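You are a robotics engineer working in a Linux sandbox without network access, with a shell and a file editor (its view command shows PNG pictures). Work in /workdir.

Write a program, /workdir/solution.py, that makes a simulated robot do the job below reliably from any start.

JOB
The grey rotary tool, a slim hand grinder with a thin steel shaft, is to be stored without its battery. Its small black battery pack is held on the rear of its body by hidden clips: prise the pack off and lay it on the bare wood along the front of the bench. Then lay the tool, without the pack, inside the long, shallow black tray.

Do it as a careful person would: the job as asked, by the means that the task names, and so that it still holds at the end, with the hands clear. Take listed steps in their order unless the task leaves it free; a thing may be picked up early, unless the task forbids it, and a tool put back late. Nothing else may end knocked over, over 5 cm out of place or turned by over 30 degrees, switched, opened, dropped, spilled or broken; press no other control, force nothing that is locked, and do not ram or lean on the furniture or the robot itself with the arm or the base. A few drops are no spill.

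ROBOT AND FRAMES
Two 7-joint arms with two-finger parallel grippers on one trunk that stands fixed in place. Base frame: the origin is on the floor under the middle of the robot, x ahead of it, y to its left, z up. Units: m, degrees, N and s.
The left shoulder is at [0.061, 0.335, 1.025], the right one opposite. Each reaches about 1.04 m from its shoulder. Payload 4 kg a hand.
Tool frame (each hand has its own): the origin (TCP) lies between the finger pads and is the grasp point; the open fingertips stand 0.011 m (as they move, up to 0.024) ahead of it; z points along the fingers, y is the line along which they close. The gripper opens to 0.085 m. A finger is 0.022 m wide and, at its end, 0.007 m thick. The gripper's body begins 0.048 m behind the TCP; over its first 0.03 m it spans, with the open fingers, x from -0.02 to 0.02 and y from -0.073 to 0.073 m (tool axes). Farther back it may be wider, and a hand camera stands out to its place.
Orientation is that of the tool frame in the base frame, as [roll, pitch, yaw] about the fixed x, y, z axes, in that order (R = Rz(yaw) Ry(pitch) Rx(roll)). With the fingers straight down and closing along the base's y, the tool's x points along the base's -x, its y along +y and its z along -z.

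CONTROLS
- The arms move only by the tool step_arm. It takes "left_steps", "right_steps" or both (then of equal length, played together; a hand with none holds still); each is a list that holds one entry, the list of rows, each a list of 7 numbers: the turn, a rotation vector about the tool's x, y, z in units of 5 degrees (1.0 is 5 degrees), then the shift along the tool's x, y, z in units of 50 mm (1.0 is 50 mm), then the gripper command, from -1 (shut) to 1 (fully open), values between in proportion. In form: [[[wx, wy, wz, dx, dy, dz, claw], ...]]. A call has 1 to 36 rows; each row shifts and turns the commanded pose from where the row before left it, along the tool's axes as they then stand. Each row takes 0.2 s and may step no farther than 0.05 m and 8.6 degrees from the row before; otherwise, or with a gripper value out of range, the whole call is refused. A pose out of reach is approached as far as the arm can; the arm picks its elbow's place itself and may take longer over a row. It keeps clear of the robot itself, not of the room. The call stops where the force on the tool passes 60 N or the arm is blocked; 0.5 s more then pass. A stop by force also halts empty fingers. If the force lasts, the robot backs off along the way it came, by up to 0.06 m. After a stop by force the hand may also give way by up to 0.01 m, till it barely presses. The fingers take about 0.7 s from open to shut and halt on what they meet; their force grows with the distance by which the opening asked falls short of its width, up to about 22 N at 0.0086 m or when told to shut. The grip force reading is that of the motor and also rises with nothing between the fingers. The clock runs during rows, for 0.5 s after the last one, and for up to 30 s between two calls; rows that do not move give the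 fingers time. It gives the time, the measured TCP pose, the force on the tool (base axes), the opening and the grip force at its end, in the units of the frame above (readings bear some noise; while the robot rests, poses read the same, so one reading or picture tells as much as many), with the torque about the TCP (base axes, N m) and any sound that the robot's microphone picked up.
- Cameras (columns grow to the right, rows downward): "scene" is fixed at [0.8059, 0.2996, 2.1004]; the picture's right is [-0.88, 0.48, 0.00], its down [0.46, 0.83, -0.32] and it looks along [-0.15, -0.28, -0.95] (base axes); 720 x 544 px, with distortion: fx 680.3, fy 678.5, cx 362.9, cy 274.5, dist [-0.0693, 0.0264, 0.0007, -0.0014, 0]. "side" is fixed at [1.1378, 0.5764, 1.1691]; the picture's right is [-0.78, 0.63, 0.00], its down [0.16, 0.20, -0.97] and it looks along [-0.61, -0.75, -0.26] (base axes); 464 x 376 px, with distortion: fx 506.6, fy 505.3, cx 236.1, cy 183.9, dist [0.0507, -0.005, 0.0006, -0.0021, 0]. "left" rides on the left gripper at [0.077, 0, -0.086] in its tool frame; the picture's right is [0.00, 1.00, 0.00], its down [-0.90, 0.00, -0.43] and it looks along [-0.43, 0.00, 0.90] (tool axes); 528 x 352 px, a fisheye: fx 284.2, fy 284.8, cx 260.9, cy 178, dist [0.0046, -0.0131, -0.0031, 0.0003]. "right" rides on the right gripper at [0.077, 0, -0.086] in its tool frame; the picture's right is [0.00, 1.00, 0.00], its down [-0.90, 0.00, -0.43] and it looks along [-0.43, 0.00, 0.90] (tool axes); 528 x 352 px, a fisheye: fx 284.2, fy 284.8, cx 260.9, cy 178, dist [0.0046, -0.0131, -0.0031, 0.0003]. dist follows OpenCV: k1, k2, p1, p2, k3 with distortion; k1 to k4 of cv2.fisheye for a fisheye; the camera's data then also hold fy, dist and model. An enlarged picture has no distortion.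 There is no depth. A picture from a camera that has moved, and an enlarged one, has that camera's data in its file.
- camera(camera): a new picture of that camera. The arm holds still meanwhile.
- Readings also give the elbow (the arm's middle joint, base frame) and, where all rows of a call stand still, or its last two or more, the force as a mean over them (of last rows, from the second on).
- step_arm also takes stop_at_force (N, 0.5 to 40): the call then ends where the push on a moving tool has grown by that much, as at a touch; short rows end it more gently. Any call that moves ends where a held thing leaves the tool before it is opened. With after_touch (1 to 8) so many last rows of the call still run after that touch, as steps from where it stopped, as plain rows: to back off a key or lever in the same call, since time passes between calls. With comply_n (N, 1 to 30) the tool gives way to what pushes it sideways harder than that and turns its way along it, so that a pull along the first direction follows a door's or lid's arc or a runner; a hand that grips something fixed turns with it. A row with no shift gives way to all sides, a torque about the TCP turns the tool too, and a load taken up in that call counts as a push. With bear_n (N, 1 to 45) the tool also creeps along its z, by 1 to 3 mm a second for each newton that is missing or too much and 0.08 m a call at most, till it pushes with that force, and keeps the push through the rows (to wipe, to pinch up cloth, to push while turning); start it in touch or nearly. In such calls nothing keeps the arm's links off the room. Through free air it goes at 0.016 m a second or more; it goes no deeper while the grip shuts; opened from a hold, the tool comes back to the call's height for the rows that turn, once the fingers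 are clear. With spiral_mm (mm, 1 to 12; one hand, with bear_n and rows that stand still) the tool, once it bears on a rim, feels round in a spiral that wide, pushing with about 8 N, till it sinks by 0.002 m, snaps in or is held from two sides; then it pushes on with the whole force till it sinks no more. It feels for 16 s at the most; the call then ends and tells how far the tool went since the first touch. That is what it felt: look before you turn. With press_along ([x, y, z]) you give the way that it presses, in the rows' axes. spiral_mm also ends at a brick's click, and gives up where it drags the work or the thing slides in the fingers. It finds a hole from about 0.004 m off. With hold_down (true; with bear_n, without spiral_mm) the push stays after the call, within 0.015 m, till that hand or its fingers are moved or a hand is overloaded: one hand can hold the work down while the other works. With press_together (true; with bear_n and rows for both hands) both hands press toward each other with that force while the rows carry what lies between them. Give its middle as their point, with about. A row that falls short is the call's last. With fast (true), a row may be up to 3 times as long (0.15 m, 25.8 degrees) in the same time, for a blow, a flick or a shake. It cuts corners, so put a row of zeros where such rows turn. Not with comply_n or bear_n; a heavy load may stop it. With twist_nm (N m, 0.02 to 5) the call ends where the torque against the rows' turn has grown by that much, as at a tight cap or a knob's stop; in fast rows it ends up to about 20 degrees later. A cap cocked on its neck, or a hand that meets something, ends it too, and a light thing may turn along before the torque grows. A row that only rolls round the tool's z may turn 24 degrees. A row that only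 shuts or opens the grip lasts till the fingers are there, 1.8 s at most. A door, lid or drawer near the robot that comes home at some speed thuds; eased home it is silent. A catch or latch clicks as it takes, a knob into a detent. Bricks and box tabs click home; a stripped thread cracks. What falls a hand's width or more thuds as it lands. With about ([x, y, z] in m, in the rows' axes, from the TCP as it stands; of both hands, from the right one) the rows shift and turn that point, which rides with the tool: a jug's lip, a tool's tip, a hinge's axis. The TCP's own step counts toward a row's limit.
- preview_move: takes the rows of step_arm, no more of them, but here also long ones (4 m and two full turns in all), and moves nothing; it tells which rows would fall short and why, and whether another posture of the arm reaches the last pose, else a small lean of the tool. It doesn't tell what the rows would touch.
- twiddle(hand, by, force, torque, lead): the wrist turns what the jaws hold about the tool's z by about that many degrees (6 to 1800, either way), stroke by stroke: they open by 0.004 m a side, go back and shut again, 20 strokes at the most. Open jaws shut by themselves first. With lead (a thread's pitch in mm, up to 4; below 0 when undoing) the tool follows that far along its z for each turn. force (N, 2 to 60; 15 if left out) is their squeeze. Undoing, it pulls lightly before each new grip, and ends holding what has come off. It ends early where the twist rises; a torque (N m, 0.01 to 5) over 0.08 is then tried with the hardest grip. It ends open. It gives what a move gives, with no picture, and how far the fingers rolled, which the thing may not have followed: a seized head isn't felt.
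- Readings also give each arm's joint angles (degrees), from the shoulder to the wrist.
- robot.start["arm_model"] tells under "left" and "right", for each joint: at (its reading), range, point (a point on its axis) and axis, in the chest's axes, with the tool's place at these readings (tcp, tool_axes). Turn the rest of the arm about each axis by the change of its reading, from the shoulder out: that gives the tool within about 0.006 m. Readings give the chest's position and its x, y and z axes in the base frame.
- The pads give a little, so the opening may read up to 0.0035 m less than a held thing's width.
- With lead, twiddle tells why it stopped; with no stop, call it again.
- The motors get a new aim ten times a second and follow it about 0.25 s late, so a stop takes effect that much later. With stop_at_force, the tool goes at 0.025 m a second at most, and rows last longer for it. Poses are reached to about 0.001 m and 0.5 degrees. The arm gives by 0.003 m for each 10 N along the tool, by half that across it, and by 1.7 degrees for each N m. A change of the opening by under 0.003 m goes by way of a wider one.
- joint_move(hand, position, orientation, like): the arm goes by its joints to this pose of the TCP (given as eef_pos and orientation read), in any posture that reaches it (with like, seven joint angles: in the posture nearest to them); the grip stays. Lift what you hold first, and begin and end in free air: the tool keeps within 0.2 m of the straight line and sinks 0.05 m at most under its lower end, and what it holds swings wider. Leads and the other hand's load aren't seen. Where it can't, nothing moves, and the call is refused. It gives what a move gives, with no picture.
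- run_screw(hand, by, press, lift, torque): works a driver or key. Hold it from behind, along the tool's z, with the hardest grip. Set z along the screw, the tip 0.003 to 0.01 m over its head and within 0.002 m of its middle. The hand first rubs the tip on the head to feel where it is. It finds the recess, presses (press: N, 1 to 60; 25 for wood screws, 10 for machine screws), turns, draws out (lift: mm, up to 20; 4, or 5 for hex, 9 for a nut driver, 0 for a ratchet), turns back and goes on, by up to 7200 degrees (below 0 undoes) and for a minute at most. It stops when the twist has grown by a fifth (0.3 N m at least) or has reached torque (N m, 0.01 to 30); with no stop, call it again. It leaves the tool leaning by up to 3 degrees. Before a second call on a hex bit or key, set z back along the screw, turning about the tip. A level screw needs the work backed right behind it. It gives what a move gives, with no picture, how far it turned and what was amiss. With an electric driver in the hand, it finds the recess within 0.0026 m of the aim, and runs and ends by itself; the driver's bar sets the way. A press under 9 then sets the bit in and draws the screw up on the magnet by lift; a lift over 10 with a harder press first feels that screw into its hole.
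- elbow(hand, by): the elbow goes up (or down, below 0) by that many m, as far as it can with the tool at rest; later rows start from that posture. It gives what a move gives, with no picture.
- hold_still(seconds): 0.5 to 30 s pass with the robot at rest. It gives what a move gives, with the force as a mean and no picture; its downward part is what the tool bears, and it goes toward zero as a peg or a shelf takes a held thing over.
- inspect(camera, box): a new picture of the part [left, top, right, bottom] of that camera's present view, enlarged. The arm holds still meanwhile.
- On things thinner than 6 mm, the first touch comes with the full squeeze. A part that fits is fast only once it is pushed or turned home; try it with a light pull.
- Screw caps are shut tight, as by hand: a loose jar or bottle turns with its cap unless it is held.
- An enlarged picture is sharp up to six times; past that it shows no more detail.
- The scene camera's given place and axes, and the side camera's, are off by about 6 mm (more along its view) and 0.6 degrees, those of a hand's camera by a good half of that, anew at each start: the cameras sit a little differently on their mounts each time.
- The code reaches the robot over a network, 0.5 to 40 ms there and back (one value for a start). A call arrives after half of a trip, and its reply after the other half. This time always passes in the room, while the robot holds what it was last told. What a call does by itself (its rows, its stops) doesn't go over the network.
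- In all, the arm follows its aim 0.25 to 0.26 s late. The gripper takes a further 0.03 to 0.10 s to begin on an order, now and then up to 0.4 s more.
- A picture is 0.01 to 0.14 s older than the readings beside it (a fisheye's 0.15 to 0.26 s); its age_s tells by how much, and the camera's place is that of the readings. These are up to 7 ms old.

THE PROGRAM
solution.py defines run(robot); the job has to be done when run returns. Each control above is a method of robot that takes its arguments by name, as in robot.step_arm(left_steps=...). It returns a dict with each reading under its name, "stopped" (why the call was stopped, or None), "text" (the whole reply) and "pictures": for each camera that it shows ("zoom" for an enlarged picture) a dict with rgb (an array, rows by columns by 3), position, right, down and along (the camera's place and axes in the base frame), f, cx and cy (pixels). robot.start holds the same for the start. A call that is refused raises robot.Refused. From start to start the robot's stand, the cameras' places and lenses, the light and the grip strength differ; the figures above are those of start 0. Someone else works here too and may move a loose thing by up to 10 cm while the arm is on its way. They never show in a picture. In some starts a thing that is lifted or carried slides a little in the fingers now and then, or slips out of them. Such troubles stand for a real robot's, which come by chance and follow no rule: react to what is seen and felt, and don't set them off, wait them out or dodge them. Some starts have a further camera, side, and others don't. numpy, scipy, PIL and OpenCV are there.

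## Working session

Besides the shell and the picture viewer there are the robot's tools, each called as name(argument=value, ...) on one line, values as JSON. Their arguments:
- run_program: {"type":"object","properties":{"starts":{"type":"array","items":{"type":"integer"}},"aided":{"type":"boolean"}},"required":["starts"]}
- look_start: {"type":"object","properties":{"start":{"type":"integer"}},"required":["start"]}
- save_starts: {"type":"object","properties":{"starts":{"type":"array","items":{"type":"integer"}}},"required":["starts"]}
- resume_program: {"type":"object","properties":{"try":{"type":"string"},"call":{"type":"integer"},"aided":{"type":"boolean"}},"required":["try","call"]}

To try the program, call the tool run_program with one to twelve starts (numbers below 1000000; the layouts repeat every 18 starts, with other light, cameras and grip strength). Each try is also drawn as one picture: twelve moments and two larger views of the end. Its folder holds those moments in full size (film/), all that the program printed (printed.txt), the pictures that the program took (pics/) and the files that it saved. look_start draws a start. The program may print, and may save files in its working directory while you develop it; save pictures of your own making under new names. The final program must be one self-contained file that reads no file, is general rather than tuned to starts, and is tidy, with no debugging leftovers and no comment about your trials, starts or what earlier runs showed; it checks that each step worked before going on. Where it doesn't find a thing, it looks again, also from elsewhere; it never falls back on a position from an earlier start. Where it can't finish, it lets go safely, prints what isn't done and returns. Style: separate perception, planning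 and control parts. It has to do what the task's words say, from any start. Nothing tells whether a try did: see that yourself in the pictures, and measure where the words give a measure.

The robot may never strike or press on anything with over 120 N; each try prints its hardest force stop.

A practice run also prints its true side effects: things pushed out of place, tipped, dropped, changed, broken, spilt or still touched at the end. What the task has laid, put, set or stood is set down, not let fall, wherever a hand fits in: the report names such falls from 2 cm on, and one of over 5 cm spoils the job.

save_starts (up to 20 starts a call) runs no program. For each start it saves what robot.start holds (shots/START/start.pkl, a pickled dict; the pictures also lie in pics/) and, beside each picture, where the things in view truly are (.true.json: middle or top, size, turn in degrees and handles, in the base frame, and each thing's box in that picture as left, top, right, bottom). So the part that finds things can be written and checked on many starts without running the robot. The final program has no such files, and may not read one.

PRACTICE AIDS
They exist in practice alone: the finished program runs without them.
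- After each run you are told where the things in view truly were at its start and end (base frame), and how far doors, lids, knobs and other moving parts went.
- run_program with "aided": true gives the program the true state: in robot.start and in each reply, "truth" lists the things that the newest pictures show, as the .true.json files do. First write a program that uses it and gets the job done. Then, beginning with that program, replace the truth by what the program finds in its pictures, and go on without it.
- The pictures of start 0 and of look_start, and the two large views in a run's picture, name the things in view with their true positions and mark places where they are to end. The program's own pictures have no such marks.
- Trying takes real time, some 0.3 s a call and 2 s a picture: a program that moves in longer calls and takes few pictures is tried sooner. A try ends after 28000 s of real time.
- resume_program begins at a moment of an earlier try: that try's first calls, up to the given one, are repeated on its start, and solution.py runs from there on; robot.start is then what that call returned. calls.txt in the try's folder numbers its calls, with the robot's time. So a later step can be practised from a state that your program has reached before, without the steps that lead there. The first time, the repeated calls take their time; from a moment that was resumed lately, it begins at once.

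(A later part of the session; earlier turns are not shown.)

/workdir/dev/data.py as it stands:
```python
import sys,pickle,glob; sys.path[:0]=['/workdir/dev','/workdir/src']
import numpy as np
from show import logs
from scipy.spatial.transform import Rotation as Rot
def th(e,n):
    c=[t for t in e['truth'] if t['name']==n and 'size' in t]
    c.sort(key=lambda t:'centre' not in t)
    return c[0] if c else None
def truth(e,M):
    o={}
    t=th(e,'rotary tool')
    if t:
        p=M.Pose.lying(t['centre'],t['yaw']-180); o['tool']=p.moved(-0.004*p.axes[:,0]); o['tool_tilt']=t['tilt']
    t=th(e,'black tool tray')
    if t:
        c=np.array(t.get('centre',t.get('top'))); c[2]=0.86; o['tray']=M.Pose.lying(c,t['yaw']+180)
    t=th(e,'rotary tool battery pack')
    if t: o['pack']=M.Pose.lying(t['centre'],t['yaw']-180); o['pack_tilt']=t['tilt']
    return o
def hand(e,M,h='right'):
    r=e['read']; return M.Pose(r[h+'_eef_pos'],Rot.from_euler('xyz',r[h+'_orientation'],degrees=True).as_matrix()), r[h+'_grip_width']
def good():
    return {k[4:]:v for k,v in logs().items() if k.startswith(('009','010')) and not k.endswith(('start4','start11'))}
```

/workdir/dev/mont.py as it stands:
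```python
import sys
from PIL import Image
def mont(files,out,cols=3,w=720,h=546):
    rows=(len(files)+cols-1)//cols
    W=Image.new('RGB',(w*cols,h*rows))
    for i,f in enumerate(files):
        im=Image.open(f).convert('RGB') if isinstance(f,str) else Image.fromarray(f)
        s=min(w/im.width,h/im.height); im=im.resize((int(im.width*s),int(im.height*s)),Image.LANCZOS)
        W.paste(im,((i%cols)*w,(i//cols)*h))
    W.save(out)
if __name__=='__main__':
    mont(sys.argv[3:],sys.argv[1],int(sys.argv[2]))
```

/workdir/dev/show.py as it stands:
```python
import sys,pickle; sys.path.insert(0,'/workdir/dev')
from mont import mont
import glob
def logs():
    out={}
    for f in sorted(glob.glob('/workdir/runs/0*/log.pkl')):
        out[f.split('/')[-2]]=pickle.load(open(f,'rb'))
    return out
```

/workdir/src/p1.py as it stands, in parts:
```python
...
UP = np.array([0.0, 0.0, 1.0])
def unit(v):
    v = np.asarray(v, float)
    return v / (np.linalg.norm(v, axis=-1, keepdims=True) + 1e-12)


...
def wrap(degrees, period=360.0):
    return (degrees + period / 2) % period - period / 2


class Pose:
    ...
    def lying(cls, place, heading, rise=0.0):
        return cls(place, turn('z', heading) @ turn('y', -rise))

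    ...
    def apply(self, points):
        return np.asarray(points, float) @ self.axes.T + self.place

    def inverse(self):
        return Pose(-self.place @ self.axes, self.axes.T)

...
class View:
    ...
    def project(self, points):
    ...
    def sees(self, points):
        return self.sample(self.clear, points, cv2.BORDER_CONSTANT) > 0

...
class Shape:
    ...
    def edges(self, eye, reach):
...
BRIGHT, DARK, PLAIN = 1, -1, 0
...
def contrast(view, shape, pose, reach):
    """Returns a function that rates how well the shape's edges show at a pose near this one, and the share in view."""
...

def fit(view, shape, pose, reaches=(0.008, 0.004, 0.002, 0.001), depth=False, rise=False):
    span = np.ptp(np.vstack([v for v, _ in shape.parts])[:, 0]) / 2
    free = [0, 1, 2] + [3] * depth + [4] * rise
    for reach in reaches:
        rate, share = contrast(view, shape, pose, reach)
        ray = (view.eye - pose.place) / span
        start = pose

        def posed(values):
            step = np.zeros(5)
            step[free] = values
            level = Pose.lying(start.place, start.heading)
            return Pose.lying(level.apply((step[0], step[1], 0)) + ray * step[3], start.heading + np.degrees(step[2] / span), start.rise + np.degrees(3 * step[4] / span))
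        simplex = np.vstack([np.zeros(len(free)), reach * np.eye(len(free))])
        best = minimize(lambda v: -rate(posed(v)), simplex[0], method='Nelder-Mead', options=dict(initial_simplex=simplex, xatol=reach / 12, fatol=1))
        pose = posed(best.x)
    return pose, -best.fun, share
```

View /tmp/a.png

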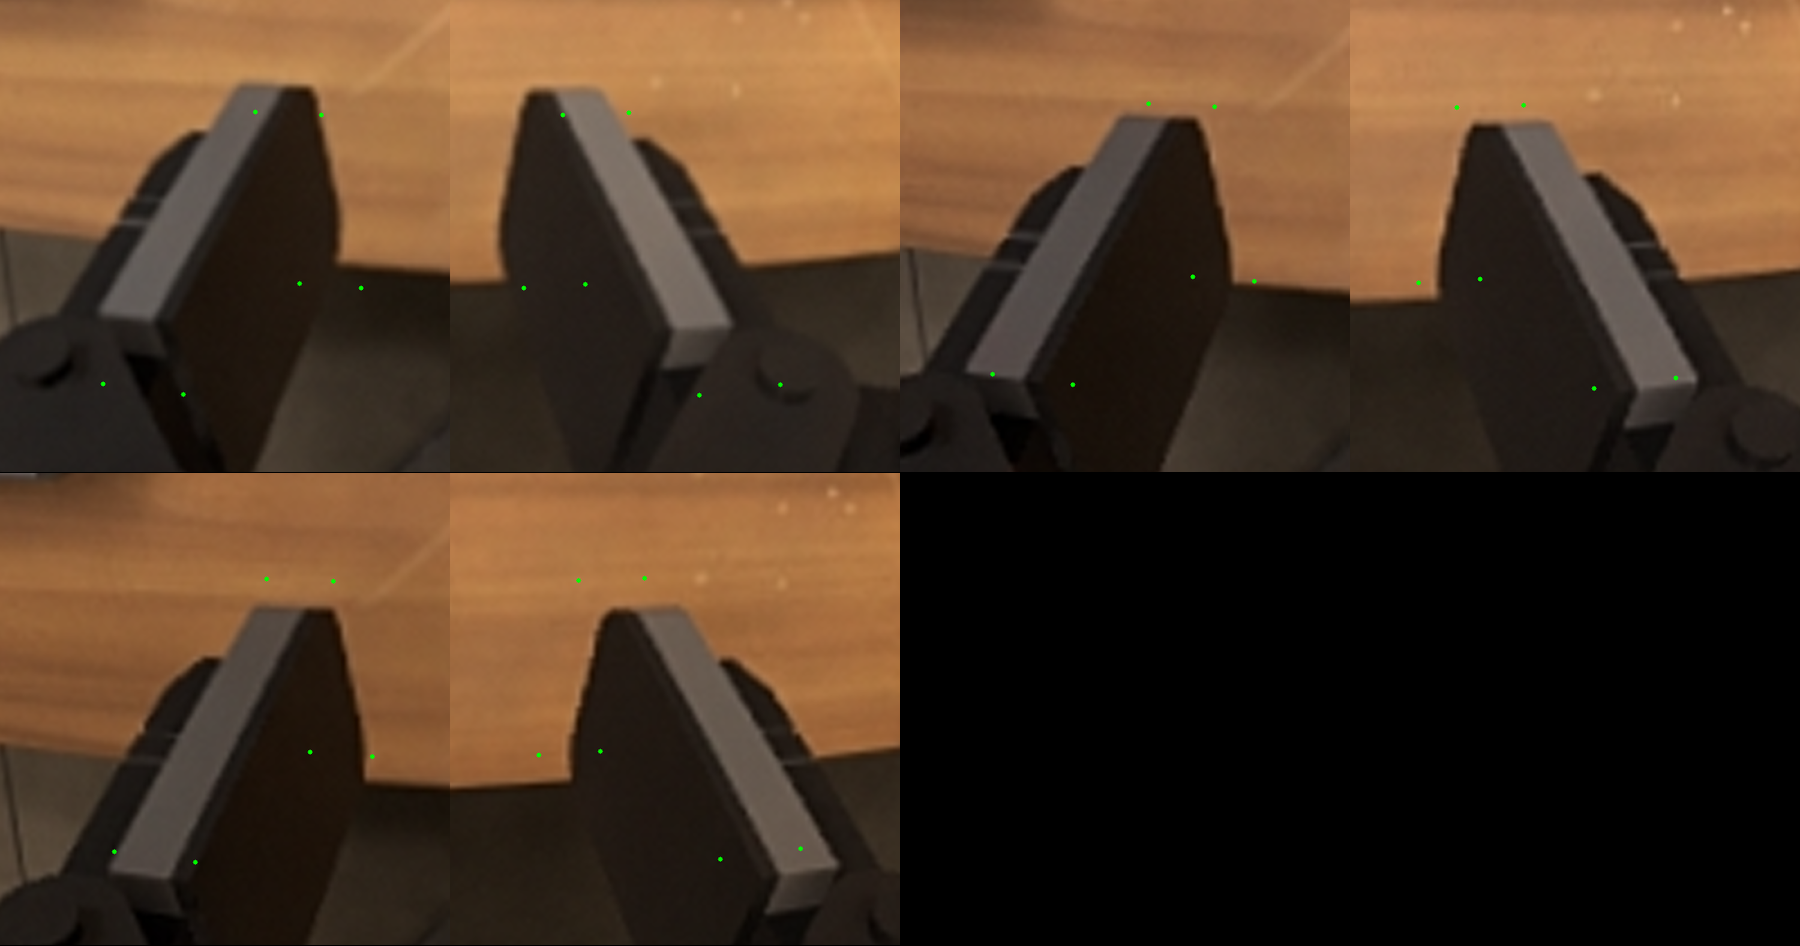

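```bash
cd /workdir && python - <<'E'
s=open('src/p1.py').read()
i=s.index('def fit(')
s=s[:i]+'''def fit(view, shape, pose, reaches=(0.008, 0.004, 0.002, 0.001), free=('shift', 'turn')):
    span = np.ptp(np.vstack([v for v, _ in shape.parts])[:, 0]) / 2
    for reach in reaches:
        rate, share = contrast(view, shape, pose, reach)
        along = unit(pose.axes[:, 0] * (1, 1, 0))
        across, none = np.cross(UP, along), np.zeros(3)
        kinds = {'shift': [(along, none), (across, none)], 'turn': [(none, UP / span)],
                 'depth': [((view.eye - pose.place) / max(span, 0.05), none)], 'rise': [(none, 3 * across / span)]}
        moves = np.array([np.ravel(move) for kind in free for move in kinds[kind]])

        def posed(values, start=pose):
            shift, spin = np.split(values @ moves, 2)
            return Pose(start.place + shift, cv2.Rodrigues(spin)[0] @ start.axes)
        simplex = np.vstack([np.zeros(len(moves)), reach * np.eye(len(moves))])
        best = minimize(lambda v: -rate(posed(v)), simplex[0], method='Nelder-Mead', options=dict(initial_simplex=simplex, xatol=reach / 12, fatol=1))
        pose = posed(best.x)
    return pose, -best.fun, share


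def pads(width, T=7.5):
    outline = [(-11, -8), (-11, 9), (-6, 10.5), (0, 11), (6, 10.5), (11, 9), (11, -8)]
    return Shape([(np.array([(x, side * (width * 500 + y), z) for x, z in outline for y in (0, T)]) / 1000, PLAIN) for side in (-1, 1)], spacing=0.001)
'''
open('src/p1.py','w').write(s)
E
cat > dev/t3.py <<'E'
from data import *
import p1 as M, time
np.set_printoptions(precision=1,suppress=True,floatmode='fixed',sign=' ')
rng=np.random.default_rng(0)
E={}
for k,l in good().items():
    out=k.ljust(8)
    e=[e for e in l if e['tag']=='survey'][0]; H,w=hand(e,M)
    p,s,sh=M.fit(M.View(e['pic']),M.pads(w),H,(0.004,0.002,0.001,0.0005),('shift','depth'))
    off=H.axes.T@(H.place-p.place); out+='%s s%.2f'%(off*1000,s)
    for tag in ('survey','held','prepick','pick open'):
        e=[e for e in l if e['tag']==tag][-1]
        T=truth(e,M); H,w=hand(e,M); v=M.View(e['pic'],H.axes@off)
        if 'tool' not in T: continue
        g=M.Pose.lying(T['tool'].place+np.r_[rng.uniform(-.008,.008,2),0],T['tool'].heading+rng.uniform(-4,4))
        p,s,sh=M.fit(v,M.TOOL,g,free=('shift','turn','depth'))
        out+='| %s %s h%4.1f '%(e['tag'][:4],(p.place-T['tool'].place)*1000,M.wrap(p.heading-T['tool'].heading))
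        E.setdefault(tag,[]).append((p.place-T['tool'].place)*1000)
    print(out)
for t in E: print(t,np.median(E[t],0),np.std(E[t],0))
E
cd dev && python t3.py
```

```text
start0  [ 1.4  0.8  2.7] s0.23| surv [ 1.9  0.0  0.5] h-0.8 | held [ 0.2  0.0 -1.6] h-0.1 | prep [ 0.9 -1.8 -2.4] h 0.2 | pick [ 1.2 -0.4 -0.9] h 0.3 
start1  [ 1.8  4.1 -2.1] s0.22| surv [ 5.1  2.7 -1.5] h-0.5 | held [ 4.0  0.2 -5.8] h 0.0 | prep [ 1.5  0.3 -1.2] h 0.1 | pick [ 3.1  0.7 -1.9] h 0.0 
start10 [-0.4  0.5  5.1] s0.21| surv [-0.1 -0.7 -2.8] h 0.7 | held [ 4.4 -0.7 -5.2] h 0.9 | prep [ 1.7 -2.1 -2.6] h 0.8 | pick [ 1.0  0.1 -1.8] h 0.9 
start2  [-2.9  2.8 -1.7] s0.23| surv [ 2.6  1.5 -2.7] h-0.7 | held [ 1.2  0.8 -6.4] h-0.6 | prep [ 2.7 -1.0 -3.4] h 0.3 | pick [16.2  0.9 -8.1] h 0.4 
start3  [-0.9  2.4  2.5] s0.22| surv [ 0.6  0.3 -1.9] h 0.1 | held [ 1.3  2.0 -3.7] h 0.3 | prep [ 2.1  1.6 -2.9] h-0.1 | pick [ 1.3 -0.9 -1.6] h-0.2 
start5  [-1.4 -1.2  5.8] s0.22| surv [ 2.5  1.9 -0.0] h-0.5 | held [ 3.5 -0.4 -4.3] h 0.6 | prep [ 1.3  1.7 -1.1] h-0.4 | pick [ 1.0  0.5 -0.3] h-0.4 
start6  [-0.3  1.5  4.2] s0.22| surv [ 4.7  1.8 -0.7] h-0.1 | held [ 0.9  1.1 -0.5] h-0.1 | prep [ 2.0  1.7 -0.9] h 0.9 | pick [ 1.7  0.3 -1.0] h 0.7 
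start7  [ 0.5  3.8  2.8] s0.23| surv [ 1.1 -0.0 -0.9] h 0.4 | held [ 4.3  0.8 -5.5] h 0.3 | prep [ 1.3 -0.5 -3.8] h 0.5 | pick [11.2  6.9 -3.8] h 0.6 
start8  [-2.5  0.2  5.4] s0.25| surv [ 2.6 -0.8  0.7] h-0.9 | held [ 4.4  0.6 -3.2] h 0.0 | prep [ 3.5  0.8  0.9] h-0.3 | pick [ 15.4   2.8 -10.1] h-0.6 
start9  [-8.1  0.4  2.5] s0.21| surv [ 0.1 -0.1 -2.0] h-0.2 | held [ 1.8  0.1 -5.9] h-0.6 | prep [ 1.5 -0.7 -3.5] h 0.3 | pick [-25.6  -3.4  14.6] h 1.5 
survey [ 2.2  0.2 -1.2] [ 1.7  1.2  1.2]
held [ 2.7  0.4 -4.7] [ 1.6  0.7  1.9]
prepick [ 1.6 -0.1 -2.5] [ 0.7  1.4  1.4]
pick open [ 1.5  0.4 -1.7] [ 11.1   2.5   6.2]
```

```bash
cd /workdir/dev && cat > viz.py <<'E'
import cv2,numpy as np
def overlay(M,pic,v,items,z=4,crop=None):
    im=cv2.resize(np.ascontiguousarray(pic['rgb']),None,fx=z,fy=z,interpolation=cv2.INTER_CUBIC)
    for shape,pose in items:
        i,o,t=shape.edges(pose.inverse().apply(v.eye),1e-5)[:3]
        P=pose.apply(i); ok=v.sees(P)
        for p,s in zip(v.project(P),ok):
            if np.abs(p).max()<3000: cv2.circle(im,tuple(((p+0.5)*z-0.5).round().astype(int)),max(1,z//3),(0,255,0) if s else (255,0,0),-1)
    if crop: im=im[crop[1]*z:crop[3]*z,crop[0]*z:crop[2]*z]
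    return im
E
cat > t4.py <<'E'
from data import *
import p1 as M
from viz import overlay
from mont import mont
G=good(); ims=[]
for k,tag in (('start2','survey'),('start10','held'),('start10','prepick'),('start10','pick open'),('start10','released')):
    l=G[k]
    e=[e for e in l if e['tag']=='survey'][0]; H,w=hand(e,M)
    p,s,sh=M.fit(M.View(e['pic']),M.pads(w),H,(0.004,0.002,0.001,0.0005),('shift','depth'))
    off=H.axes.T@(H.place-p.place)
    e=[e for e in l if e['tag']==tag][-1]
    T=truth(e,M); H,w=hand(e,M); v=M.View(e['pic'],H.axes@off)
    p,s,sh=M.fit(v,M.TOOL,T['tool'],free=('shift','turn','depth'))
    ims.append(overlay(M,e['pic'],v,[(M.TOOL,p)],4,(210,0,320,352)))
mont(ims,'/tmp/a.png',5,400,1280)
E
python t4.py
```

```text
(no output)
```

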